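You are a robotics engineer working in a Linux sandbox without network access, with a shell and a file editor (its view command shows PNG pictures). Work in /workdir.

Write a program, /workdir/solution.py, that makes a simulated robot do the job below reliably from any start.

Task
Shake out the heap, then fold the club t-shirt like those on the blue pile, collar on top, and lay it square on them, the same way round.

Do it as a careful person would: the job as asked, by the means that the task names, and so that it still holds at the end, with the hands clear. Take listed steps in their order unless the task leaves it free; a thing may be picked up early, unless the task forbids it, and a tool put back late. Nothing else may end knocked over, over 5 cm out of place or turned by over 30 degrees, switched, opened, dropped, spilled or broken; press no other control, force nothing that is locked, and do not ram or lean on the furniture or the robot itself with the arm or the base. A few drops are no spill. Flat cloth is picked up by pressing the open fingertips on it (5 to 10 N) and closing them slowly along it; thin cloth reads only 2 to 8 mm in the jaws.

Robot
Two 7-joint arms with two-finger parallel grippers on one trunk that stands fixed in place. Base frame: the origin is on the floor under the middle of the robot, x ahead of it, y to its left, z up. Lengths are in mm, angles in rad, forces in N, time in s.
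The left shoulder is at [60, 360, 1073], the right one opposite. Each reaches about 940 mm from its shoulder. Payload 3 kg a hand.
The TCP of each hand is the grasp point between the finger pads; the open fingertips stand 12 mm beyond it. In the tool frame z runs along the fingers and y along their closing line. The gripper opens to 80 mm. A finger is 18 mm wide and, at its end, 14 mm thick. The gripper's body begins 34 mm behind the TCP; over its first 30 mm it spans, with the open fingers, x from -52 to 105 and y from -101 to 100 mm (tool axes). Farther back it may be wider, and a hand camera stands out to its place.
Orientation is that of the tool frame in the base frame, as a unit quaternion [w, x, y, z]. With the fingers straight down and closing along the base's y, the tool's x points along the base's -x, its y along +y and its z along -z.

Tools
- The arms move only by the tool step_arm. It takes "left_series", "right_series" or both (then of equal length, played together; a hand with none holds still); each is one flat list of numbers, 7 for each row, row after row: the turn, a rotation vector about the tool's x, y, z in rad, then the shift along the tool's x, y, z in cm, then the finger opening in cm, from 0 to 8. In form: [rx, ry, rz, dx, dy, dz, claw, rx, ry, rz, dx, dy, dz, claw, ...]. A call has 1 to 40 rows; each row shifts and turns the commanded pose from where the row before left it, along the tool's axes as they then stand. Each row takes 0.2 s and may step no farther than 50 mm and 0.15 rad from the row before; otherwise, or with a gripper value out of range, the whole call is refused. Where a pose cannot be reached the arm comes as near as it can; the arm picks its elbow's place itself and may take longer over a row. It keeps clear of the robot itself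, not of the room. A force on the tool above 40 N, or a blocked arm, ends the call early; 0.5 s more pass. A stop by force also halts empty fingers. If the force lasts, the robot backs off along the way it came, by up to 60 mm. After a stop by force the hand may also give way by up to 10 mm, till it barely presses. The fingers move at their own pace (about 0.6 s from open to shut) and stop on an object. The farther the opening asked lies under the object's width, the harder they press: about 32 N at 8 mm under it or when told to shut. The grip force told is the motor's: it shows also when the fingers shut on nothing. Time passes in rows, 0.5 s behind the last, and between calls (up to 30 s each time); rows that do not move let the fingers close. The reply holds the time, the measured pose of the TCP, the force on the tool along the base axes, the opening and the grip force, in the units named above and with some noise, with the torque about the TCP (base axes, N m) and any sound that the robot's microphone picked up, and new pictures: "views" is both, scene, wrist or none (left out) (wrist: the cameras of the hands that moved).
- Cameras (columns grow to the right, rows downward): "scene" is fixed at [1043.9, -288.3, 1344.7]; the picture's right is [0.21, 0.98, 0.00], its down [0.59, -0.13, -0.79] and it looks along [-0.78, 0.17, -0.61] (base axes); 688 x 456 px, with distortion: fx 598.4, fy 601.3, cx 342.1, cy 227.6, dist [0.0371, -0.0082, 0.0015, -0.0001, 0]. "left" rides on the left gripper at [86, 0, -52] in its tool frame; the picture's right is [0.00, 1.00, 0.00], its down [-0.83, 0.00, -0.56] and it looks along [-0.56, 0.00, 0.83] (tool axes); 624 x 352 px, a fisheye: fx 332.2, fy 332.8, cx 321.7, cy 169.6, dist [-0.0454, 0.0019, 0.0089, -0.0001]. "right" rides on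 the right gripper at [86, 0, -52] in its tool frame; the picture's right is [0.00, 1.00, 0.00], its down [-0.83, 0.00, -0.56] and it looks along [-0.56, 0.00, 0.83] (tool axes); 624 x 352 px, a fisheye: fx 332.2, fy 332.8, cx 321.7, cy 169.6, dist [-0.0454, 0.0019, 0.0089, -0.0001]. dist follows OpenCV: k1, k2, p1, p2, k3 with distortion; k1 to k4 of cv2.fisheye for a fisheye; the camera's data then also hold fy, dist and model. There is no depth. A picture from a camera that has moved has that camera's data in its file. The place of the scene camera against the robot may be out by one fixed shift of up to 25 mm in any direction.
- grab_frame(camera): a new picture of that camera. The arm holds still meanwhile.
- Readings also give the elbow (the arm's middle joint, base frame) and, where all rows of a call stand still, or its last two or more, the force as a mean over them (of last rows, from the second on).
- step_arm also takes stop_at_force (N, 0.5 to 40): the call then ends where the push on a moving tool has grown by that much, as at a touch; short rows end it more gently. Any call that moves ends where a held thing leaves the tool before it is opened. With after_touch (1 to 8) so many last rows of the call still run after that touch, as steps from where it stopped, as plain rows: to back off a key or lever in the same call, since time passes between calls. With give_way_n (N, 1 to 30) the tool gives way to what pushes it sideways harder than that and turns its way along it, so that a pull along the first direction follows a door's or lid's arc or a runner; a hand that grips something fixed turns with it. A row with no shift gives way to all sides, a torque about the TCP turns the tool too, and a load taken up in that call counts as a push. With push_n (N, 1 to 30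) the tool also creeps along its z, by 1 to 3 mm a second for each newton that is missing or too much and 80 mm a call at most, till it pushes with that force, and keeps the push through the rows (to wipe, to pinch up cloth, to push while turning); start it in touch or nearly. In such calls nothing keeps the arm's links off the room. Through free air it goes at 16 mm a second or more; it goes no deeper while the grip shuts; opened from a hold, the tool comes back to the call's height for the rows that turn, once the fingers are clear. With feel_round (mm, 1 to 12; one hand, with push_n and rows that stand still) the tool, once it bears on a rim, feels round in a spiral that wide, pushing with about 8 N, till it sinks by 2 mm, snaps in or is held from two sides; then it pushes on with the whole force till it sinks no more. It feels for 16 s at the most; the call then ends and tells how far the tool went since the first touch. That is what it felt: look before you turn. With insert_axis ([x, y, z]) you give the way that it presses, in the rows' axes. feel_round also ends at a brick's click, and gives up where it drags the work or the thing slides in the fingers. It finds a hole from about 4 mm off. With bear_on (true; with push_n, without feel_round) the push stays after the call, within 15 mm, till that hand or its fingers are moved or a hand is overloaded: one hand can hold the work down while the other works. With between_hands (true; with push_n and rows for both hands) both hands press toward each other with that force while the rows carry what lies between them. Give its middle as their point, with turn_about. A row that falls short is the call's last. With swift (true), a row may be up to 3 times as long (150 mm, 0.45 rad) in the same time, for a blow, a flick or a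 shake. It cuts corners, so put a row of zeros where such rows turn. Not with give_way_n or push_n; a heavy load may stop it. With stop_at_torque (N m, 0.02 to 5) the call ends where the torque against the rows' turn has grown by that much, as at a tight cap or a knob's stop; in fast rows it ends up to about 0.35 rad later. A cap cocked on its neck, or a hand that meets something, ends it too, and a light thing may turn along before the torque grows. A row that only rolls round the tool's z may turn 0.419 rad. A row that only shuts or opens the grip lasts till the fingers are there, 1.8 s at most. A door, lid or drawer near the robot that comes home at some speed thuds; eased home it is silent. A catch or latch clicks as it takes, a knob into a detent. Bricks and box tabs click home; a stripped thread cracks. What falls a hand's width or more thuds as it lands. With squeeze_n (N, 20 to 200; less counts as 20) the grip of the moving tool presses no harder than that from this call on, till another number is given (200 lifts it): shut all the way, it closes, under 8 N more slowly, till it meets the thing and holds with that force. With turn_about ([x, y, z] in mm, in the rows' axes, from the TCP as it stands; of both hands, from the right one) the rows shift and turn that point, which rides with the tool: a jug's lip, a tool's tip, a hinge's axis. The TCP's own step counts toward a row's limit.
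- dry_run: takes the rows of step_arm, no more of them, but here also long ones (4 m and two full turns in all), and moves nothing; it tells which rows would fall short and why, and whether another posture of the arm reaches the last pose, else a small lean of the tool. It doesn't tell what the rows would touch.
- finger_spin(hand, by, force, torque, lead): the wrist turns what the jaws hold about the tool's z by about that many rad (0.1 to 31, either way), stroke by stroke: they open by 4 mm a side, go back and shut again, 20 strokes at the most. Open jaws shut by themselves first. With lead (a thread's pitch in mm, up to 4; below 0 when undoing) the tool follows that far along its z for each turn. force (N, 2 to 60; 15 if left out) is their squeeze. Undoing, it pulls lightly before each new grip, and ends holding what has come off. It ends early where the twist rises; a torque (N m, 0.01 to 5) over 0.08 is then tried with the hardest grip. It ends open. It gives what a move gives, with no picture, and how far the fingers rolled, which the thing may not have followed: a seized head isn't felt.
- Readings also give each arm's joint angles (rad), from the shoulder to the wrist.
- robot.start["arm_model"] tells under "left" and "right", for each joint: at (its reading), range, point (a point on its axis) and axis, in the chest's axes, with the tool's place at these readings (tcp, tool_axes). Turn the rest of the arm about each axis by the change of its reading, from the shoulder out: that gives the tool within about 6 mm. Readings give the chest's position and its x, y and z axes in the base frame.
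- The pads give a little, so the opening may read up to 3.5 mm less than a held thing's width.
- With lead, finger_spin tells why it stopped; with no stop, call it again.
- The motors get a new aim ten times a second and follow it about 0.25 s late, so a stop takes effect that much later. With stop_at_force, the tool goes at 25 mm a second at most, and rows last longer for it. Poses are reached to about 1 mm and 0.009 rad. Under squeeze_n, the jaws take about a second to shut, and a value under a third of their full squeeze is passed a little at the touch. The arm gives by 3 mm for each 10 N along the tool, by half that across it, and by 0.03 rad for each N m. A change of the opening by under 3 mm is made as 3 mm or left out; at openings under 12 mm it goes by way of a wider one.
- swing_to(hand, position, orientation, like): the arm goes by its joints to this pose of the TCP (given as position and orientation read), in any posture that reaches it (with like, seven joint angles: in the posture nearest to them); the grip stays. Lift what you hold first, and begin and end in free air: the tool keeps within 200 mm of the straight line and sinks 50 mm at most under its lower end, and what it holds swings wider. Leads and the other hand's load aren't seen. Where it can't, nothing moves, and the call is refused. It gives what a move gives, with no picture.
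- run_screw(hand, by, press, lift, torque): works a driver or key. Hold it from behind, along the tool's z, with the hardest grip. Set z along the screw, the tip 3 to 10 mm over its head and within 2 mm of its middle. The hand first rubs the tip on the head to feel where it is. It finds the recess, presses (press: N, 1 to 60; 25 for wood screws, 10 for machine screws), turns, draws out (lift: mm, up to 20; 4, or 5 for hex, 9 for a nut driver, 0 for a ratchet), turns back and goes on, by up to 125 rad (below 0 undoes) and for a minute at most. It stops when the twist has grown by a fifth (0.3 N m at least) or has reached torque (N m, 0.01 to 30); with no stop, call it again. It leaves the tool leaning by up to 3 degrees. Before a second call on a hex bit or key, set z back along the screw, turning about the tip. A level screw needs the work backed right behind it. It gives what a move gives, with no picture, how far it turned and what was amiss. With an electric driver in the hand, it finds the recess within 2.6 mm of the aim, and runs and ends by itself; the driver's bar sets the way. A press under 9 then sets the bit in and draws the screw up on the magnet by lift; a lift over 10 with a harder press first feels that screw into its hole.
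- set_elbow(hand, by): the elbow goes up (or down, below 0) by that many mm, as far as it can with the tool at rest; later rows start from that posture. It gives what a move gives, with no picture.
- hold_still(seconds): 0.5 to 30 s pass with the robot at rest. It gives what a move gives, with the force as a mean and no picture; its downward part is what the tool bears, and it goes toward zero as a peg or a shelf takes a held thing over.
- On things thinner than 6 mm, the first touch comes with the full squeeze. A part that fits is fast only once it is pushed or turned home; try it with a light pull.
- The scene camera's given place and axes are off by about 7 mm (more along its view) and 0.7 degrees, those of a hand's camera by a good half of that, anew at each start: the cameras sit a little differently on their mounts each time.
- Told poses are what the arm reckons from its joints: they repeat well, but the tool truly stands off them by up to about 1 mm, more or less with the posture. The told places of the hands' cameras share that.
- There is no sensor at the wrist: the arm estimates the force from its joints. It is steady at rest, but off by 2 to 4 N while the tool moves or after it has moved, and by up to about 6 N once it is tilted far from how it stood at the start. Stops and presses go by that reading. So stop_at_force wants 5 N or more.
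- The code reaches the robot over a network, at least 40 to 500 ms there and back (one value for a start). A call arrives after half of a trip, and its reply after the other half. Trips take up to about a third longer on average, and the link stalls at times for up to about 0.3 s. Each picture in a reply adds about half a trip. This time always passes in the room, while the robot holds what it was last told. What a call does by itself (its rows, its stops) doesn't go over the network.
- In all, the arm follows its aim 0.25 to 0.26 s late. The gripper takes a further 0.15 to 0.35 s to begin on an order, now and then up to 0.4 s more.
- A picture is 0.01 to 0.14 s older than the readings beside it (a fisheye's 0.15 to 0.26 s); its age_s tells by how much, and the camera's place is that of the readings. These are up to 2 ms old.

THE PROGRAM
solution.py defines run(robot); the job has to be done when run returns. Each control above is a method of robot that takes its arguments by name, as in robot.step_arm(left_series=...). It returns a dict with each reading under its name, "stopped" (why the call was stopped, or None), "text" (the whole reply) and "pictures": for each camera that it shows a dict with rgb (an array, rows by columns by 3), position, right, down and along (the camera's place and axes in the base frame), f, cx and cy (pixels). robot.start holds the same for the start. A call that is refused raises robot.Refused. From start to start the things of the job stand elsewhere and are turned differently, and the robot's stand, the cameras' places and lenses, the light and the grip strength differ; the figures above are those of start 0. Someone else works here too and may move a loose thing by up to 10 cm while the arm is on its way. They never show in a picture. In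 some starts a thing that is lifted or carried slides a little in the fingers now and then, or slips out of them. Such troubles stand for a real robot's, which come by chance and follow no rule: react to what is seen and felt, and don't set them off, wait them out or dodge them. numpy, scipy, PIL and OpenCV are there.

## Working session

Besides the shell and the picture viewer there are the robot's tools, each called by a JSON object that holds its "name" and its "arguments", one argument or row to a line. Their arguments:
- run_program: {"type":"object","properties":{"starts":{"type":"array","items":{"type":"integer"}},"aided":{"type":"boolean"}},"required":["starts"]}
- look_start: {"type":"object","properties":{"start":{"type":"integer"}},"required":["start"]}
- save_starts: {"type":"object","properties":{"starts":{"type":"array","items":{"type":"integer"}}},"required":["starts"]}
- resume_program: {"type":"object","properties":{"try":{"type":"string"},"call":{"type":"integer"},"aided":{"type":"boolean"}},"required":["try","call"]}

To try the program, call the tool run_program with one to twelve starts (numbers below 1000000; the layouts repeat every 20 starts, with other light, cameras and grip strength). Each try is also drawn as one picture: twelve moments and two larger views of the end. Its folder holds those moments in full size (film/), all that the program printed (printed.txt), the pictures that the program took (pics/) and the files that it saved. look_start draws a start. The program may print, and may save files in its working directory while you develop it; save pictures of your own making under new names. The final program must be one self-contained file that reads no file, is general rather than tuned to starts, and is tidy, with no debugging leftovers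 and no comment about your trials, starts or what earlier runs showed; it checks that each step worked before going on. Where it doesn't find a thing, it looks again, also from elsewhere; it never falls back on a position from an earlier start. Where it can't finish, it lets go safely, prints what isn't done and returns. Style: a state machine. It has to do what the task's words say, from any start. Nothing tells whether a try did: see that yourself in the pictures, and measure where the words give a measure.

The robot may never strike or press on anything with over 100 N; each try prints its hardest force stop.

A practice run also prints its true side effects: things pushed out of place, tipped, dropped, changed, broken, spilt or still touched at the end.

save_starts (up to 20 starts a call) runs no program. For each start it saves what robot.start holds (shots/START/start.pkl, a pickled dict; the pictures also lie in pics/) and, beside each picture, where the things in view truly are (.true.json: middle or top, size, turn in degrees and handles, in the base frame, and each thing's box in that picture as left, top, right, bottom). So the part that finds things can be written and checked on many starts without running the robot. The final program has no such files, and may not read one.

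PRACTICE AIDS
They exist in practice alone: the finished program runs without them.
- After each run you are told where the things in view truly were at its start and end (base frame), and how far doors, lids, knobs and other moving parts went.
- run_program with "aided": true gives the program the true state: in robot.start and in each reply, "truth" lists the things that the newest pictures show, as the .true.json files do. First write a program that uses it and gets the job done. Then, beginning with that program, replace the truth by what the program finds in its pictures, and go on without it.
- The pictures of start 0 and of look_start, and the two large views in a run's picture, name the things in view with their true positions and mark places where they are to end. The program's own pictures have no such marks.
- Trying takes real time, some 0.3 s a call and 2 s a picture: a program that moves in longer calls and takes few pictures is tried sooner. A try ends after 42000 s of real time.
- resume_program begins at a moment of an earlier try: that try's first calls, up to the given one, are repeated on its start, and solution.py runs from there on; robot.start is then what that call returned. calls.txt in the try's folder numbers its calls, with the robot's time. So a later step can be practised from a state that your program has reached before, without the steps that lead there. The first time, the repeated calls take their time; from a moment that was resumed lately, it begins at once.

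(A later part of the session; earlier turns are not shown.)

```bash
cd /workdir && sed -n 560,1113p core.py
```

```text
        """Where to pinch the hem and the shoulder, on the line of the far side's fold."""
        hand = hem_hand(pose)
        hem, top = SIDE[hand] * (V(HEM_FOLD, FOLD) + BEND)
        return {hand: to_table(pose, (self.end(pose, -1, hem) + 14, hem)),
                OTHER[hand]: to_table(pose, (self.end(pose, 1, top) - 20, top))}

    def lies_open(self, pose):
        """Whether the shirt lies face up and crosswise, with its hem, collar and far side flat."""
        if not self.face_up:
            return False
        parts = (np.linspace((45, HEM[1]), (230, HEM[1]), 8), np.linspace((0, HEM[1] - 40), (0, -80), 8),
                 COLLAR, np.array([SEAM, (398, 180)]))
        errors = [self.misfit(pose, part * (1, SIDE[hem_hand(pose)])) for part in parts]
        errors += [norm(to_local(pose, self.emblem) - EMBLEM), wrap(pose[2], 90, 180) - 90]
        return within(errors, (22, 22, 20, 22, 45, 40)) and can_take(self.first_fold(pose))


def hem_hand(pose):
    """The hand on whose side the hem of a crosswise shirt lies."""
    return 'left' if wrap(pose[2]) < 0 else 'right'


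def swing_of(places):
    """How far the hands at places must turn to stand across the robot's front."""
    return wrap(90 - heading(places['left'] - places['right']))


def can_take(places):
    for h in HANDS:
        back, aside = turned(-heading(radial(h, places[h])), places[h] - places[OTHER[h]])
        if stretch(h, places[h]) > (700 if back > 0 and abs(aside) < 110 else PINCH_REACH):
            return False
    return abs(swing_of(places)) < 115 and norm(places['left'] - places['right']) > 190


# ---------------------------------------------------------------- sliding the pile

PUSHES = (90, -90, 0)       # ways of a push in the board's frame: to its left, its right, ahead


def slid(pose, way, length, swing):
    """The board's pose after a push along an arc that turns it by swing."""
    chord = length * np.sinc(swing / 360)
    course = np.radians(pose[2] + way + swing / 2)
    return np.array([pose[0] + chord * np.cos(course), pose[1] + chord * np.sin(course), pose[2] + swing])


def off_centre(length, swing):
    """How far beside the edge's middle the fingers push, to turn the board by swing."""
    return -np.clip(16000 * np.radians(swing) / (length + 1e-9), -65, 65)


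def next_push(pose, goal, slack, least_y):
    """The first of at most two pushes that bring the board nearest to the goal, or None."""
    way, length, bend = (a.ravel() for a in np.meshgrid(PUSHES, np.arange(0, 451, 18.), np.linspace(-1, 1, 9)))
    swing = np.degrees(length * bend / 230)
    effort = 0.5 * (length > 0) + length / 600 + np.abs(swing) / 100

    def miss(poses):
        errors = (np.abs(poses[k] - goal[k]) / slack[k] for k in range(3))
        return sum(np.maximum(e - 0.4, 0) ** 2 + 0.3 * e for e in errors)

    if (np.abs(pose - goal) < slack).all():
        return None
    first = slid(pose, way, length, swing)
    second = slid(first[:, :, None], way, length, swing)
    allowed = (length > 0) & (first[0] > 530) & (first[0] < 720) & (first[1] > least_y) & (first[1] < 430)
    cost = np.where(allowed, effort + 0.02 * np.sqrt(miss(first)) + (effort + miss(second)).min(1), np.inf)
    k = np.argmin(cost)
    return (way[k], length[k], swing[k]) if cost[k] < miss(pose) + 0.3 else None


def placing_pose(x, home, least_y):
    """The board's pose at x, near to home, that lies left of least_y and in the right hand's reach."""
    x, y, angle = (a.ravel() for a in np.meshgrid(x, np.arange(60, 480, 5.), np.radians(np.arange(-21, 22, 3.))))
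    cos, sin = np.cos(angle), np.sin(angle)
    reach = norm(np.c_[x + 85 * (cos + sin), y + 85 * (sin - cos)] - SHOULDER['right'][:2])
    edge = y - (BOARD_SIZE[1] * cos + BOARD_SIZE[0] * np.abs(sin)) / 2
    poses = np.c_[x, y, np.degrees(angle)]
    cost = np.abs(poses - home) @ (1, 1, 2) + 5 * np.maximum(reach - 800, 0) + 100 * np.maximum(least_y - edge, 0)
    return poses[np.argmin(cost)]


# ---------------------------------------------------------------- the job

class Job:
    """Each state is a method that does one step, checks it and returns the next state."""

    def __init__(self, robot):
        self.arms = Arms(robot)
        self.home = self.board = None
        self.shirt = self.shirt_pose = None
        self.holder = self.tip = None
        self.misses = self.hangs = 0
        self.taken = []
        self.placed = False

    # ---- looking

    def look(self, targets):
        """Pictures of places on the table, one for each of the hands in targets."""
        a, R = self.arms, tool(0, -11)
        a.gap.update({h: 80. for h in targets})
        goals = {h: V(x - 165, y, TABLE + 540) - R @ CAMERA for h, (x, y) in targets.items()}
        for _ in range(3):
            a.travel(goals, dict.fromkeys(targets, 0), dict.fromkeys(targets, R))
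            a.wait(targets, 1)
            ran = a.play(views='wrist')
            if not any([a.unwind(h, goals[h], R) for h in targets]) and ran:
                return [a.reply['pictures'][h] for h in targets]
        raise Stuck('the hands cannot be raised')

    def rest(self, hand):
        self.arms.to(hand, (400, 40 + 410 * SIDE[hand], 1120), 0)

    def see_pile(self):
        """Finds the board and the pile on it, looking from several places if need be."""
        guess = V(640, 150) if self.board is None else self.board[:2]
        face = rectangle(V(*BOARD_SIZE) - 8)
        for shift in ((0, 0), (0, 0), (0, 150), (0, -120), (80, 0), (0, 300)):
            target = np.clip(guess + shift, (580, 0), (800, 520))
            cameras = self.look({'left': target, 'right': (600, min(target[1] - 300, -190))})[:1]
            view = PlanView(cameras, BOARD_TOP)
            board = fit_outline(face, view.covered, range(-90, 90, 10))
            edges = to_table(board, along_edges(face))
            if np.mean(np.abs(edge_distance(view.covered)(edges)) < 9) < 0.55:
                continue
            guess = board[:2]
            if norm(guess - target) > 110:
                continue
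            emblem = paint(to_table(board, rectangle(V(*FOLDED_SIZE) - 30))) & view.yellow
            if self.board is not None:
                board[2] = wrap(board[2], self.board[2], 180)
            elif emblem.any() and to_local(board, GRID[emblem].mean(0))[0] > 0:
                board[2] = wrap(board[2] + 180)
            self.board = board
            return
        raise Stuck('the pile was not found')

    def see_shirt(self, targets=None, z=TABLE + 5):
        """Finds the shirt on the table, looking from several places if need be."""
        targets = targets or {'left': (630, 30), 'right': (630, -230)}
        for shift in ((0, 0), (70, -130), (-60, 130)):
            places = {h: V(*p) + shift * V(1, shift[1] * SIDE[h] > 0) for h, p in targets.items()}
            view = PlanView(self.look(places), z, self.board)
            mask = largest(view.blue)
            if area(mask) > 6000:
                self.shirt = Shirt(mask, view)
                return self.shirt
        raise Stuck('the shirt was not found')

    # ---- sliding the pile

    def push(self, way, length, swing):
        """Pushes the board by its edge with the open fingers, as far along the arc as they reach.
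        They come in low and slowly where the lamp is near. Tells whether nothing was in the way."""
        a, depth = self.arms, BOARD_SIZE[0 if way == 0 else 1] / 2
        over, shares = PILE_TOP + (65 if self.placed else 34), np.linspace(0, 1, int(length / 33) + 2)

        def fingers(nearer, share, back, z=BOARD_TOP + 2):
            pose = slid(self.board, way, length * share, swing * share) + (0, 0, way)
            yaw, pitch = (pose[2] - 2 * way, -38 if self.placed else -22) if way else (pose[2], 23)
            aside = np.clip(off_centre(length, swing) + nearer * way / 90, -85, 85)
            return at(to_table(pose, (-depth - 5 - back, aside)), z), yaw, tool(yaw, pitch)

        def reached(hand, nearer):
            return shares[np.cumprod([not too_far(hand, *fingers(nearer, share, 9)[::2]) for share in shares]) > 0]

        x, y, _ = fingers(0, 0, 22)[0]
        near_lamp = y > LAMP_ZONE[1]
        options = [(h, nearer + near_lamp * max(x - LAMP_ZONE[0], 0)) for nearer in (0, 20, 40, 60, 80)
                   for h in (('right',) if way == 0 and y < 280 else ('left',) if way == -90 else HANDS)]
        hand, nearer = max(options, key=lambda option: 33 * len(reached(*option)) - option[1])
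        shares = reached(hand, nearer)
        if len(shares) < 2:
            return False
        self.rest(OTHER[hand])
        free = True
        if near_lamp:
            for z in (TABLE + 200, over):
                a.to(hand, *fingers(nearer, 0, -70, z))
            if a.play():
                a.to(hand, *fingers(nearer, 0, 22, over))
                free = a.play(stop_at_force=15)
        else:
            a.to(hand, *fingers(nearer, 0, 22, TABLE + 170))
        if free:
            for point in ((0, 22), *((share, 9) for share in shares), (shares[-1], 25), (shares[-1], 25, over)):
                a.to(hand, *fingers(nearer, *point))
            free = a.play()
        if free:
            self.board = slid(self.board, way, length * shares[-1], swing * shares[-1])
        a.shift([hand], (0, 0, max(over - a.pos(hand)[2], 0)))
        a.shift([hand], (-50, -50 * (a.pos(hand)[1] > LAMP_ZONE[1]), 40))
        return free

    def slide_pile(self, goal, slack, least_y):
        """Pushes the board towards the goal; gives how far off it ends."""
        blocked = 0
        for _ in range(6):
            push = next_push(self.board, V(*goal), V(*slack), least_y)
            if push is None or blocked > 1:
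                break
            blocked += not self.push(*push)
            self.see_pile()
        return np.abs(self.board - goal)

    # ---- handling cloth

    def carry(self, hands, **options):
        """Plays the rows and makes sure that the cloth is still held."""
        ran = self.arms.play(**options)
        if not all(self.arms.holds(h) for h in hands):
            raise Lost('the cloth is not in the fingers')
        if not ran and 'stop_at_force' not in options:
            raise Lost('a hand was stopped')

    def pinch(self, places, yaws, floor=TABLE):
        """Presses the open fingertips on the cloth, shuts them and lifts a little."""
        a, opening = self.arms, 44.
        holding = {h: a.pos(h) for h in HANDS if a.holds(h)}
        tools = postures({**holding, **{h: at(p, floor + 12) for h, p in places.items()}}, {**a.yaw, **yaws})
        above = {h: at(p, floor + 60 + np.abs(tools[h][2]) @ (9, opening / 2 + 7, 12)) for h, p in places.items()}
        a.gap.update(dict.fromkeys(places, opening))
        if holding:
            a.move({**holding, **above}, yaws, tools)
        else:
            a.travel(above, yaws, tools)
        a.shift(places, (0, 0, -48))
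        a.shift(places, (0, 0, -12), rows=2)
        a.grip(places, 0.)
        a.shift(places, (0, 0, 22))
        if not a.play():
            if any(a.pos(h)[2] > above[h][2] - 35 for h in places):
                raise Lost('a hand did not get to the cloth')
            a.grip(places, 0.)
            a.shift(places, (0, 0, 22))
        self.carry([*holding, *places])

    def pinch_along(self, places, line, swing=0.):
        """Pinches {hand: place} as pegs would along a line, so that the hands can then turn by
        swing. A hand that has to lean far closes across its lean instead."""
        yaws = {h: heading(radial(h, p)) if stretch(h, p) > 780 else
                wrap(heading(line), easy_yaw(h, p) + 5 - swing / 2, 180) for h, p in places.items()}
        self.pinch(places, yaws)

    def pinch_pair(self, places):
        self.pinch_along(places, places['left'] - places['right'], swing_of(places))

    def shake(self, hands):
        a = self.arms
        a.wait(hands)
        for h in hands:
            p, R = a.pose[h]
            for swing in (-1, -1.3, -0.3, 0.6, 0, -1, -1.3, -0.6, 0):
                a.row(h, p + V(70 * swing, 0, -25 * abs(swing)), R)
        self.carry(hands, swift=True)

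    def let_go(self, hands):
        self.arms.grip(hands, 40.)
        self.arms.shift(hands, (0, 0, 90))

    def put_down(self, goals, way, stroke=22.):
        """Brings the held edge down to goals with the fingers pointing a little along way, lets
        go and strokes the edge flat that way."""
        a, tilt = self.arms, tipped(np.eye(3), way, 20)
        a.move(goals, tools=postures(goals, a.yaw, tilt), step=28)
        self.carry(HANDS)
        a.grip(HANDS, 32.)
        for rise in (6, 90):
            goals = {h: p + at(stroke * way, rise) for h, p in goals.items()}
            a.move(goals, tools=postures(goals, a.yaw, tilt), step=12 if rise < 10 else 49)
            stroke = 5

    def swing_pair(self, middle, course, span, step=49.):
        """Carries both hands to either side of middle, the left one towards course, turning
        them with the cloth as far as the wrists allow. They rise mostly after they have turned."""
        a = self.arms
        line, yaws = a.span(), dict(a.yaw)
        start, swing = a.pos('right') + line / 2, wrap(course - heading(line))
        for share in np.linspace(0, 1, 2 + int(abs(swing) / 30))[1:]:
            half = at(towards(heading(line) + share * swing), 0) * (norm(line) + share * (span - norm(line))) / 2
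            goals = {h: start + V(share, share, share ** 2) * (middle - start) + SIDE[h] * half for h in HANDS}
            limits = {h: easy_yaw(h, goals[h]) + V(-130, 145) for h in HANDS}
            a.move(goals, {h: np.clip(yaws[h] + share * swing, *limits[h]) for h in HANDS}, step=step)

    def hang(self, x, y, depth, longest):
        """Lifts the shirt across the robot's front, draws it taut, to longest at most, and shakes it."""
        a = self.arms
        span = max(norm(a.span()) - 15, 215)
        self.swing_pair(V(x, y, TABLE + depth + 55), 90, span)
        self.carry(HANDS)
        a.move({h: a.pos(h) + (0, SIDE[h] * max(longest - span, 20) / 2, 0) for h in HANDS}, step=15)
        self.carry(HANDS, stop_at_force=5)
        a.move({h: a.pos(h) - (0, SIDE[h] * 8, 0) for h in HANDS})
        self.shake(HANDS)

    def lay_away(self, depth, lagging=None):
        """Lowers the hanging shirt in front of the table and draws it up over the edge, away from
        the robot, which smooths it. The lagging hand stops a little short of the other."""
        a = self.arms
        y, lag = {h: a.pos(h)[1] for h in HANDS}, {h: 45 * (h == lagging) for h in HANDS}
        reach = {h: SHOULDER[h][0] + np.sqrt(LAY_REACH ** 2 - (y[h] - SHOULDER[h][1]) ** 2) for h in HANDS}
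        end = min(TABLE_NEAR + 20 + depth, *(reach[h] + lag[h] for h in HANDS))
        for height in (depth + 40, depth - 100):
            a.move({h: (350, y[h], TABLE + height) for h in HANDS})
        a.move({h: (end - lag[h] - 65, y[h], TABLE + 75) for h in HANDS}, step=42)
        self.put_down({h: V(end - lag[h], y[h], TABLE + 24) for h in HANDS}, V(1, 0))

    def lay_back(self, depth):
        """Trails the hanging shirt onto the table from far out, towards the robot."""
        a = self.arms
        for x, height in ((895, depth + 5), (535, 75)):
            a.move({h: (x, a.pos(h)[1], TABLE + height) for h in HANDS}, step=40)
        self.put_down({h: V(470, a.pos(h)[1], TABLE + 24) for h in HANDS}, V(-1, 0))

    def fold_over(self, ends, height):
        """Carries the held edge over in an arch and puts it down at {hand: place}."""
        a = self.arms
        ways = {h: ends[h] - a.pos(h)[:2] for h in HANDS}
        for left, rise in ((0.86, 0.15), (0.56, 0.39), (0.44, 0.39), (0.14, 0.15)):
            a.move({h: at(ends[h] - left * ways[h], TABLE + 22 + rise * norm(ways[h])) for h in HANDS}, step=32)
        self.put_down({h: at(ends[h], TABLE + height) for h in HANDS}, unit(sum(ways.values())))

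    # ---- states

    def find_pile(self):
        self.see_pile()
        self.home = self.board.copy()
        return self.clear_table

    def clear_table(self):
        if self.slide_pile(BOARD_ASIDE, (55, 28, 15), self.home[1])[1] > 60:
            raise Stuck('the pile could not be slid aside')
        return self.shake_out

    def shake_out(self):
        """The right hand takes the heap by its top, shakes it and trails it out."""
        a, points = self.arms, self.see_shirt().points
        middle = points[np.argmin(norm(points - points.mean(0)))]
        height = 13 if self.shirt.share > 0.3 else (92, 50, 13)[min(self.misses, 2)]
        a.gap['right'] = 50.
        a.move({'left': (400, 370, 1120), 'right': at(middle, TABLE + height + 75)})
        a.shift(['right'], (0, 0, -75), step=30)
        a.grip(['right'], 0.)
        a.shift(['right'], (0, 0, 40))
        a.play()
        if not a.holds('right'):
            self.misses += 1
            return self.shake_out
        a.shift(['right'], (0, 0, 100))
        a.to('right', (630, 60, TABLE + 500))
        self.carry(['right'])
        self.shake(['right'])
        a.to('right', (610, 160, TABLE + 400), step=35)
        a.to('right', (610, -230, TABLE + 75), step=42)
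        a.to('right', (610, -310, TABLE + 35), step=35)
        self.let_go(['right'])
        self.holder, self.tip = 'left', self.see_shirt().sharpest_corner(range(60, 121, 15))
        return self.hang_from_tip

    def begin_again(self):
        """Chooses a corner to hang the shirt from."""
        self.tip = self.shirt.sharpest_corner(range(110, 251, 20))
        self.holder = min(HANDS, key=lambda h: stretch(h, self.tip[0]))
        return self.hang_from_tip

    def hang_from_tip(self):
        """One hand hangs the shirt from a corner, shakes it and trails it out to its own side."""
        a, hand = self.arms, self.holder
        if stretch(hand, self.tip[0]) > PINCH_REACH:
            return self.shake_out

        def go(x, aside, height, **options):
            a.to(hand, (x, aside * SIDE[hand] + LAY_Y, TABLE + height), **options)

        self.rest(OTHER[hand])
        self.pinch_along({hand: self.tip[0]}, self.tip[1])
        a.shift([hand], (0, 0, 100))
        go(630, 0, 630, yaw=-60 if hand == 'left' else 10)
        self.carry([hand])
        self.shake([hand])
        go(520, -160, 560, step=40)
        go(745, 215, 150, yaw=-75 if hand == 'left' else -15, step=42)
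        go(800, 310, 90, step=35)
        self.carry([hand])
        return self.stretch_ends

    def stretch_ends(self):
        """The free hand takes the corner that hung lowest. If the two are the shirt's far ends,
        it is stretched between them and laid down; else it is hung from the new corner."""
        a, holder, free = self.arms, self.holder, OTHER[self.holder]
        shirt = self.see_shirt({free: (630, 70 * SIDE[free] + LAY_Y)})
        end = shirt.inside(shirt.outermost(V(-0.45, SIDE[free])))
        self.hangs += 1
        long = norm(end[0] - a.pos(holder)[:2]) > 475 - 30 * self.hangs
        if not long or a.thickness(holder) > ONE_CORNER + self.hangs - 1 or stretch(free, end[0]) > PINCH_REACH:
            a.shift([holder], (0, -SIDE[holder] * 25, -55))
            self.let_go([holder])
            self.holder, self.tip = free, end
            return self.hang_from_tip
        self.pinch_along({free: end[0]}, end[1])
        self.hang(480, LAY_Y, 335, 590)
        self.lay_away(335)
        self.hangs, self.taken = 0, []
        return self.spread

    def spread(self):
        """Shakes and lays out the shirt by its best pair of corners, until it lies open and face up.
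        The first time it is drawn over the table's edge, if it can be."""
        shirt = self.see_shirt()
        self.shirt_pose = pose = shirt.locate()
        if shirt.lies_open(pose):
            return self.fold_first_side

        def cost(hold):
            return hold.cost + 10 * self.taken[-4:].count(hold.part) + 40 * (not self.taken and not hold.away)

        hold = min(shirt.holds(pose), key=cost, default=None)
        if not hold or hold.cost > 190 or shirt.share < (0.6 if len(self.taken) > 6 else 0.42):
            return self.begin_again
        self.taken.append(hold.part)
        self.pinch_pair(hold.places)
        if hold.away:
            self.hang(480, -55, hold.depth, 500)
            self.lay_away(hold.depth, hold.hem_hand if hold.part == 'sleeve' else None)
        else:
            self.hang(680, LAY_Y, hold.depth, 500)
            self.lay_back(hold.depth)
        return self.spread

    def fold_first_side(self):
        """Lifts the shirt on the line of a side fold, so that the side falls onto its back, and
        lays it face down."""
        a = self.arms
        self.pinch_pair(self.shirt.first_fold(self.shirt_pose))
        self.swing_pair(V(740, LAY_Y - 5 + 12 * SIDE[hem_hand(self.shirt_pose)], TABLE + 420), 90, norm(a.span()) + 4)
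        self.lay_back(350)
        return self.fold_other_side

    def fold_other_side(self):
        """Checks the first fold, then folds the far side over by its hem corner and its sleeve."""
        shirt, hand = self.see_shirt(), hem_hand(self.shirt_pose)
        far = SIDE[hand]
        pose = fit_outline(outline(OPEN_HALF, FOLDED_HALF) * (1, far), shirt.mask, V(-10, -5, 0, 5, 10) - 90 * far)
        edge, crooked = shirt.side_line(pose, -far)
        parts = (np.linspace((25, HEM[1]), (230, HEM[1]), 8), np.linspace((0, HEM[1] - 25), (0, -70), 8),
                 COLLAR, np.array([SEAM, (375, 215)]))
        errors = [crooked, *(far * edge + (HEM_FOLD, FOLD)), *(shirt.misfit(pose, part * (1, far)) for part in parts)]
        places = {hand: shirt.part(pose, 'hem', far)[0], OTHER[hand]: shirt.part(pose, 'sleeve', far)[0]}
        if not within(errors, (14, 22, 20, 20, 22, 22, 26)) or shirt.face_up or not can_take(places):
            return self.spread
        self.shirt_pose, ends = pose, {}
        for h, p in places.items():
            u, v = to_local(pose, p)
            fold = np.interp(u, (0, 440), edge + 2 * far * V(HEM_FOLD, FOLD))
            ends[h] = to_table(pose, (u, 2 * fold - v + far * 24))
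        self.pinch_along(places, towards(pose[2]))
        self.fold_over(ends, 26)
        return self.fold_hem

    def see_folded(self, half, z):
        """Fits the folded outline to the shirt; gives how far the cloth goes beyond it and falls short of it."""
        shirt, polygon = self.see_shirt(z=z), outline(half, half)
        self.shirt_pose = pose = fit_outline(polygon, shirt.mask, self.shirt_pose[2] + V(-8, 0, 8))
        return edge_distance(paint(to_table(pose, polygon)))(shirt.points).max(), shirt.distance(to_table(pose, along_edges(polygon))).max()

    def pinch_across(self, places, floor):
        """Pinches the strip at {hand: (u, v)}, closing along it."""
        pose = self.shirt_pose
        self.pinch({h: to_table(pose, p) for h, p in places.items()}, dict.fromkeys(HANDS, wrap(pose[2] + 90, 0, 180)), floor)

    def fold_hem(self):
        """Checks the strip, then folds its hem over onto the shoulders."""
        if not within(self.see_folded(FOLDED_HALF, TABLE + 7), (18, 26)):
            return self.spread
        pose = self.shirt_pose
        across = {h: -SIDE[h] * SIDE[hem_hand(pose)] * (HEM_FOLD - 16) for h in HANDS}
        self.pinch_across({h: (self.shirt.end(pose, -1, v) + 12, v) for h, v in across.items()}, TABLE + 2)
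        self.fold_over({h: to_table(pose, (HEM_PLACE - 28, v)) for h, v in across.items()}, 32)
        return self.bring_pile

    def bring_pile(self):
        """Checks the folded shirt, then slides the board to where both hands reach over the pile."""
        if not within(self.see_folded(PACKET_HALF, TABLE + 12), (18, 26)):
            return self.spread
        self.see_pile()
        goal = placing_pose(self.board[0], self.home, self.shirt.points[:, 1].max() + 18)
        self.slide_pile(goal, (40, 20, 12), goal[1] - 12)
        return self.lay_on_pile

    def lay_on_pile(self):
        """Lifts the folded shirt by its shoulders, through all layers, and trails it onto the pile
        from the near edge to the far one, which turns it collar up."""
        a, pose, pile, half = self.arms, self.shirt_pose, self.board, FOLD - 22
        held = np.mean([self.shirt.end(pose, 1, side * half) for side in (1, -1)]) - 18
        self.pinch_across({h: (held, -SIDE[h] * half) for h in HANDS}, TABLE + 4)
        length, edge = held - self.shirt.end(pose, -1, 0), FOLDED_SIZE[0] / 2
        end = (length - (NECK[0] - held)) / 2 - 18

        def over(u, height):
            return {h: at(to_table(pile, (u, SIDE[h] * half)), PILE_TOP + height) for h in HANDS}

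        a.shift(HANDS, at(-110 * towards(pose[2]), 150), step=32)
        a.shift(HANDS, (0, 0, length - 95), step=35)
        self.swing_pair(at(to_table(pile, (-edge + 20, 0)), PILE_TOP + length + 35), pile[2] + 90, 2 * half, step=35)
        self.carry(HANDS)
        a.move(over(-edge - 10, length), step=18)
        a.move(over(end - 55, 85), step=25)
        self.put_down(over(end, 34), towards(pile[2]))
        self.placed = True
        return self.check_result

    def check_result(self):
        self.see_pile()
        return self.return_pile

    def return_pile(self):
        self.slide_pile(self.home, (22, 22, 12), self.home[1] - 60)
        return None

    def recover(self):
        """Lays down what is still held, well on the table, and begins again from how it lies."""
        a = self.arms
        held = [h for h in HANDS if a.holds(h)]
        if held:
            x, y, z = np.mean([a.pos(h) for h in held], 0)
            if z > TABLE + 120:
                a.shift(held, (700 - x, LAY_Y - y, 0), step=35)
                a.shift(held, (-170, 0, TABLE + 60 - z), step=35)
            else:
                a.shift(held, (max(490 - x, 0), 0, 0), step=20)
            a.play()
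        self.let_go(HANDS)
        a.play()
        return self.spread

    def run(self, state=None):
        state = state or self.find_pile
        while state:
            try:
                if self.arms.reply['t'] > 1000 and state != self.return_pile:
                    raise Stuck('the shirt could not be folded in time')
                state = state()
            except Lost as trouble:
                print('Trying again:', trouble)
                state = self.recover
            except Stuck as trouble:
                print('Not done:', trouble)
                state = None


def run(robot):
    Job(robot).run()
```

```bash
cd /workdir && cat lab/e3.py tools/back2.sh tools/tail.py tools/build.sh tools/two.sh; cat /tmp/e0.txt | cut -c1-220 | tail -50
```

```text
# back half from a flat shirt: e3.py K   (odd K: hem right)
import sys; sys.path.insert(0,'/workdir/lab')
from lab import *
m=load('/workdir/dev.py'); V=m.V; k=int(sys.argv[1])
import os; L=Lab(m,c=float(os.environ.get("C",6)),h=float(os.environ.get("H",12)),start=k,seed=k,thick=float(os.environ.get("TH",1.7))); j,a=L.flat((690,-65),90 if k%2 else -90,True); L.autosave(f'/workdir/view/e{k}.png',9)
j.home=V(*L.r.home[:2],np.degrees(L.r.home[2])); j.board=V(580,400,0)
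see=j.see_shirt
def see2(*p,**q): r=see(*p,**q); L.shot('look',scale=.7); return r
j.see_shirt=see2
car=j.carry
def car2(*p,**q):
    car(*p,**q)
    if sys._getframe(1).f_code.co_name=='lay_on_pile': L.shot('hang','x',scale=.8); L.shot('hang','y',scale=.8)
j.carry=car2
j.return_pile=lambda:(L.shot('pile',centre=np.r_[L.r.board[:2],800],scale=.9),L.box(V(*L.r.board[:2],np.degrees(L.r.board[2])),scale=.9),print(L.r.score()))[2]
w=m.within; m.within=lambda e,l:(w(e,l),True)[1]
st=j.spread
while st: st=st()
#!/bin/bash
# back2.sh K1 K2 [K3 K4]: back half in the surrogate
cd /workdir; printf "%s\n" "$@" | xargs -P2 -I{} sh -c "python3 lab/e3.py {} > /tmp/e{}.txt 2>&1"
for k in "$@"; do grep -v '^ #\|own\|^==\|fit\|board \[' /tmp/e$k.txt | cut -c1-170 | head -14; done
python3 -c "
import sys; sys.path.insert(0,'/workdir/lab')
from lab import *
join(['view/e%s.png'%k for k in '$*'.split()],k=.6)"


# ================================================================ practice only
import sys as _sys, time as _time
_T0 = _time.time(); _LIMIT = int(__import__('os').environ.get('LIM', 300))
_play = Arms.play
def _noisy_play(self, views=None, **options):
    want = {h: self.pose[h][0] for h in HANDS if self.rows[h]}; n = max(map(len, self.rows.values())); t = self.reply['t']
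    real = not hasattr(self.robot, 'pile_boxes')
    ok = _play(self, views or ('both' if real and _noisy_play.t0 else None), **options); L = self.reply
    f = _sys._getframe(1); name = f.f_code.co_name if f.f_code.co_name != 'carry' else f.f_back.f_code.co_name
    _noisy_play.calls += (n + 39) // 40
    if real and 'scene' in L.get('pictures', {}): cv2.imwrite(f'scene_{_noisy_play.calls:03d}.png', L['pictures']['scene']['rgb'][..., ::-1])
    if n: print(f" #{_noisy_play.calls} {name[:9]} n{n} {L['t']:.0f}+{L['t'] - t - n * .2:.1f}", *[f"{h[0]}{np.round(L[h + '_position']).astype(int).tolist()}e{norm(V(*L[h + '_position']) - want[h]):.0f} g{L[h + '_finger_gap']:.1f} q{L[h + '_joint angles'][4]:.1f},{L[h + '_joint angles'][5]:.1f}".replace(', ', ',') for h in want], (L['stopped'] or '')[8:70],
                *[l[:170] for l in L['text'].split('\n') if 'out of reach' in l or 'meet' in l])
    if L['t'] > _LIMIT + _noisy_play.t0: raise SystemError('practice limit')
    return ok
_noisy_play.calls = 0; _noisy_play.t0 = 0
Arms.play = _noisy_play
def _r(e): return str([np.round(x).astype(int).tolist() if isinstance(x, (float, np.floating, np.ndarray)) else {k[0]: np.round(v).astype(int).tolist() for k, v in x.items()} if isinstance(x, dict) else x for x in e]).replace(' ', '').replace("'", '')
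def _trace(cls, name):
    f = getattr(cls, name)
    def g(self, *a, **k):
        if name in ('fold_first_side',): _noisy_play.t0 = int(__import__('os').environ.get('LIM', 150))
        r = f(self, *a, **k); L = self.arms.reply if cls is Job else None
        if name == 'locate': print('  fit', np.round(r), 'up' if self.face_up else 'down', 'share', round(self.share, 2))
        elif name == 'holds': r = sorted(r, key=lambda h: h.cost); print('  holds', *[_r(h[:4]) for h in r[:4]], r and _r([r[0].places]))
        elif name == 'see_pile': print('  board', np.round(self.board), [(t['centre'][:2], round(t['yaw'] + 90)) for t in L.get('truth') or [] if t['name'] == 'shirt board'])
        elif name == 'see_shirt':
            for t in L.get('truth') or []:
                if t['name'] == 'club t-shirt' and 'own_corners' in t: print('  own', str(np.array(t['own_corners'] + [t['neck']], int).tolist()).replace(' ', ''), t.get('lies_open'))
        else: print('==', name, '->', r and r.__name__, f"t{L['t']:.0f} r{_time.time() - _T0:.0f}")
        return r
    g.__name__ = name; setattr(cls, name, g)
_trace(Shirt, 'locate'); _trace(Shirt, 'holds')
_within = within
def within(errors, limits):
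    r = _within(errors, limits); print('  check', _sys._getframe(1).f_code.co_name, r, np.round(errors).astype(int).tolist(), limits); return r
for _n in 'see_pile see_shirt clear_table shake_out begin_again hang_from_tip stretch_ends spread fold_first_side fold_other_side fold_hem bring_pile lay_on_pile check_result return_pile'.split(): _trace(Job, _n)
#!/bin/bash
cd /workdir; cat core.py tools/tail.py > dev.py
#!/bin/bash
# two.sh prog s1 seed1 s2 seed2
cd /workdir; (python3 sim/run.py $1 $2 $3 > f1.txt 2>&1 & python3 sim/run.py $1 $4 $5 > f2.txt 2>&1; wait)
python3 -c "
import cv2,numpy as np
cv2.imwrite('view/a.png',np.concatenate([cv2.imread('fruns/$2_$3/film.png'),cv2.imread('fruns/$4_$5/film.png')]))"
 #4 look n17 19+1.4 l[540,30,1212]e0 g80.0 q0.1,1.7 r[539,-231,1212]e1 g80.0 q0.0,1.6 
  own [[506,105,752],[699,112,741],[790,-230,743],[592,-252,744],[539,-353,741]] None
  check <lambda> True [4, 14, 10, 4, 16, 7, 2] (14, 22, 20, 20, 22, 22, 26)
 #5 pinch n16 24+1.9 l[679,94,774]e0 g3.7 q-0.1,0.7 r[763,-219,774]e1 g6.5 q0.1,0.8 
 #6 car2 n12 27+0.9 l[635,94,766]e0 g3.7 q0.0,1.1 r[557,-220,766]e0 g6.5 q0.1,0.8 
== fold_other_side -> fold_hem t27 r33
   !! pressed hard right t=28.0 12.06541129441473
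   !! force stop t=28.1 right
 #7 look n17 29+-1.9 l[634,94,765]e462 g32.0 q0.0,1.1 r[557,-220,779]e434 g32.0 q0.1,0.8 in row 1 (right hand): the force on the tool passed its limit
   swing_to left [ 0.59  0.19 -0.03  1.44  0.11  1.68  0.56] 0.03195162656060179
   swing_to right [-0.07 -0.08  0.3   1.76  0.07  1.64  0.23] 0.0013879135716665543
 #8 look n2 36+0.9 l[539,30,1212]e1 g80.0 q0.1,1.7 r[540,-230,1213]e1 g80.0 q0.1,1.6 
  own [[532,103,744],[661,78,741],[598,-216,748],[602,-241,744],[551,-342,749]] None
  check <lambda> False [1, 36] (18, 26)
 #9 pinch n18 42+1.9 l[481,94,779]e0 g9.8 q0.2,-0.3 r[645,78,776]e1 g7.1 q-0.2,0.8 
 #10 car2 n18 46+0.9 l[473,-289,772]e0 g9.8 q0.4,-0.0 r[638,-291,772]e1 g7.1 q-0.4,0.6 
== fold_hem -> bring_pile t46 r58
 #11 look n20 52+1.4 l[539,30,1213]e0 g80.0 q0.2,1.7 r[539,-230,1213]e1 g80.0 q0.1,1.6 
  own [[493,-454,741],[594,-514,749],[622,-301,750],[592,-344,744],[548,-339,741]] None
  check <lambda> False [30, 37] (18, 26)
 #12 look n9 55+1.2 l[490,400,1212]e1 g80.0 q-0.1,1.6 r[510,-190,1213]e1 g80.0 q0.1,1.6 
  board [581. 399.   0.] [([580.0, 400.0], 0)]
 #13 push n19 60+1.2 l[582,464,830]e1 g80.0 q0.7,0.8 r[401,-369,1120]e1 g80.0 q-0.0,1.3 
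 #14 push n2 64+4.1 l[581,556,830]e0 g80.0 q0.7,0.9 
 #15 push n14 68+0.9 l[581,324,830]e1 g80.0 q0.7,0.6 
 #16 look n15 72+0.9 l[492,164,1212]e1 g80.0 q0.1,1.6 r[510,-190,1213]e1 g80.0 q0.1,1.6 
  board [583. 175.  -0.] [([581.0, 173.0], 0)]
 #17 push n27 79+1.3 l[663,247,830]e1 g80.0 q0.6,0.8 r[401,-370,1120]e1 g80.0 q-0.0,1.3 
 #18 look n14 82+0.9 l[490,104,1212]e1 g80.0 q0.1,1.6 r[510,-195,1213]e1 g80.0 q0.1,1.6 
  board [574. 112. -11.] [([572.0, 112.0], -13)]
== bring_pile -> lay_on_pile t82 r68
   !! shelf right call 21 t=84.5 row 7
   !! short left call 21 t=87.0 row 19 by 35 mm 0.07 rad at [ 491. -424.  848.] q [ 1.12  1.72 -0.36  0.5   0.07 -0.37  1.51]
   !! hand body hits left t=87.4 [ 494. -411.  831.]
 #19 pinch n27 90+1.9 l[466,-409,844]e69 g0.0 q0.3,-0.6 r[656,-431,778]e1 g12.6 q0.1,0.5 
Traceback (most recent call last):
  File "/workdir/lab/e3.py", line 18, in <module>
    while st: st=st()
                 ~~^^
  File "/workdir/dev.py", line 1138, in g
    r = f(self, *a, **k); L = self.arms.reply if cls is Job else None
  File "/workdir/dev.py", line 1056, in lay_on_pile
    self.pinch_across({h: (held, -SIDE[h] * half) for h in HANDS}, TABLE + 4)
    ~~~~~~~~~~~~~~~~~^^^^^^^^^^^^^^^^^^^^^^^^^^^^^^^^^^^^^^^^^^^^^^^^^^^^^^^^
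  File "/workdir/dev.py", line 1030, in pinch_across
    self.pinch({h: to_table(pose, p) for h, p in places.items()}, dict.fromkeys(HANDS, wrap(pose[2] + 90, 0, 180)), floor)
    ~~~~~~~~~~^^^^^^^^^^^^^^^^^^^^^^^^^^^^^^^^^^^^^^^^^^^^^^^^^^^^^^^^^^^^^^^^^^^^^^^^^^^^^^^^^^^^^^^^^^^^^^^^^^^^^^^^^^^^
  File "/workdir/dev.py", line 794, in pinch
    raise Lost('a hand did not get to the cloth')
sol.Lost: a hand did not get to the cloth
```

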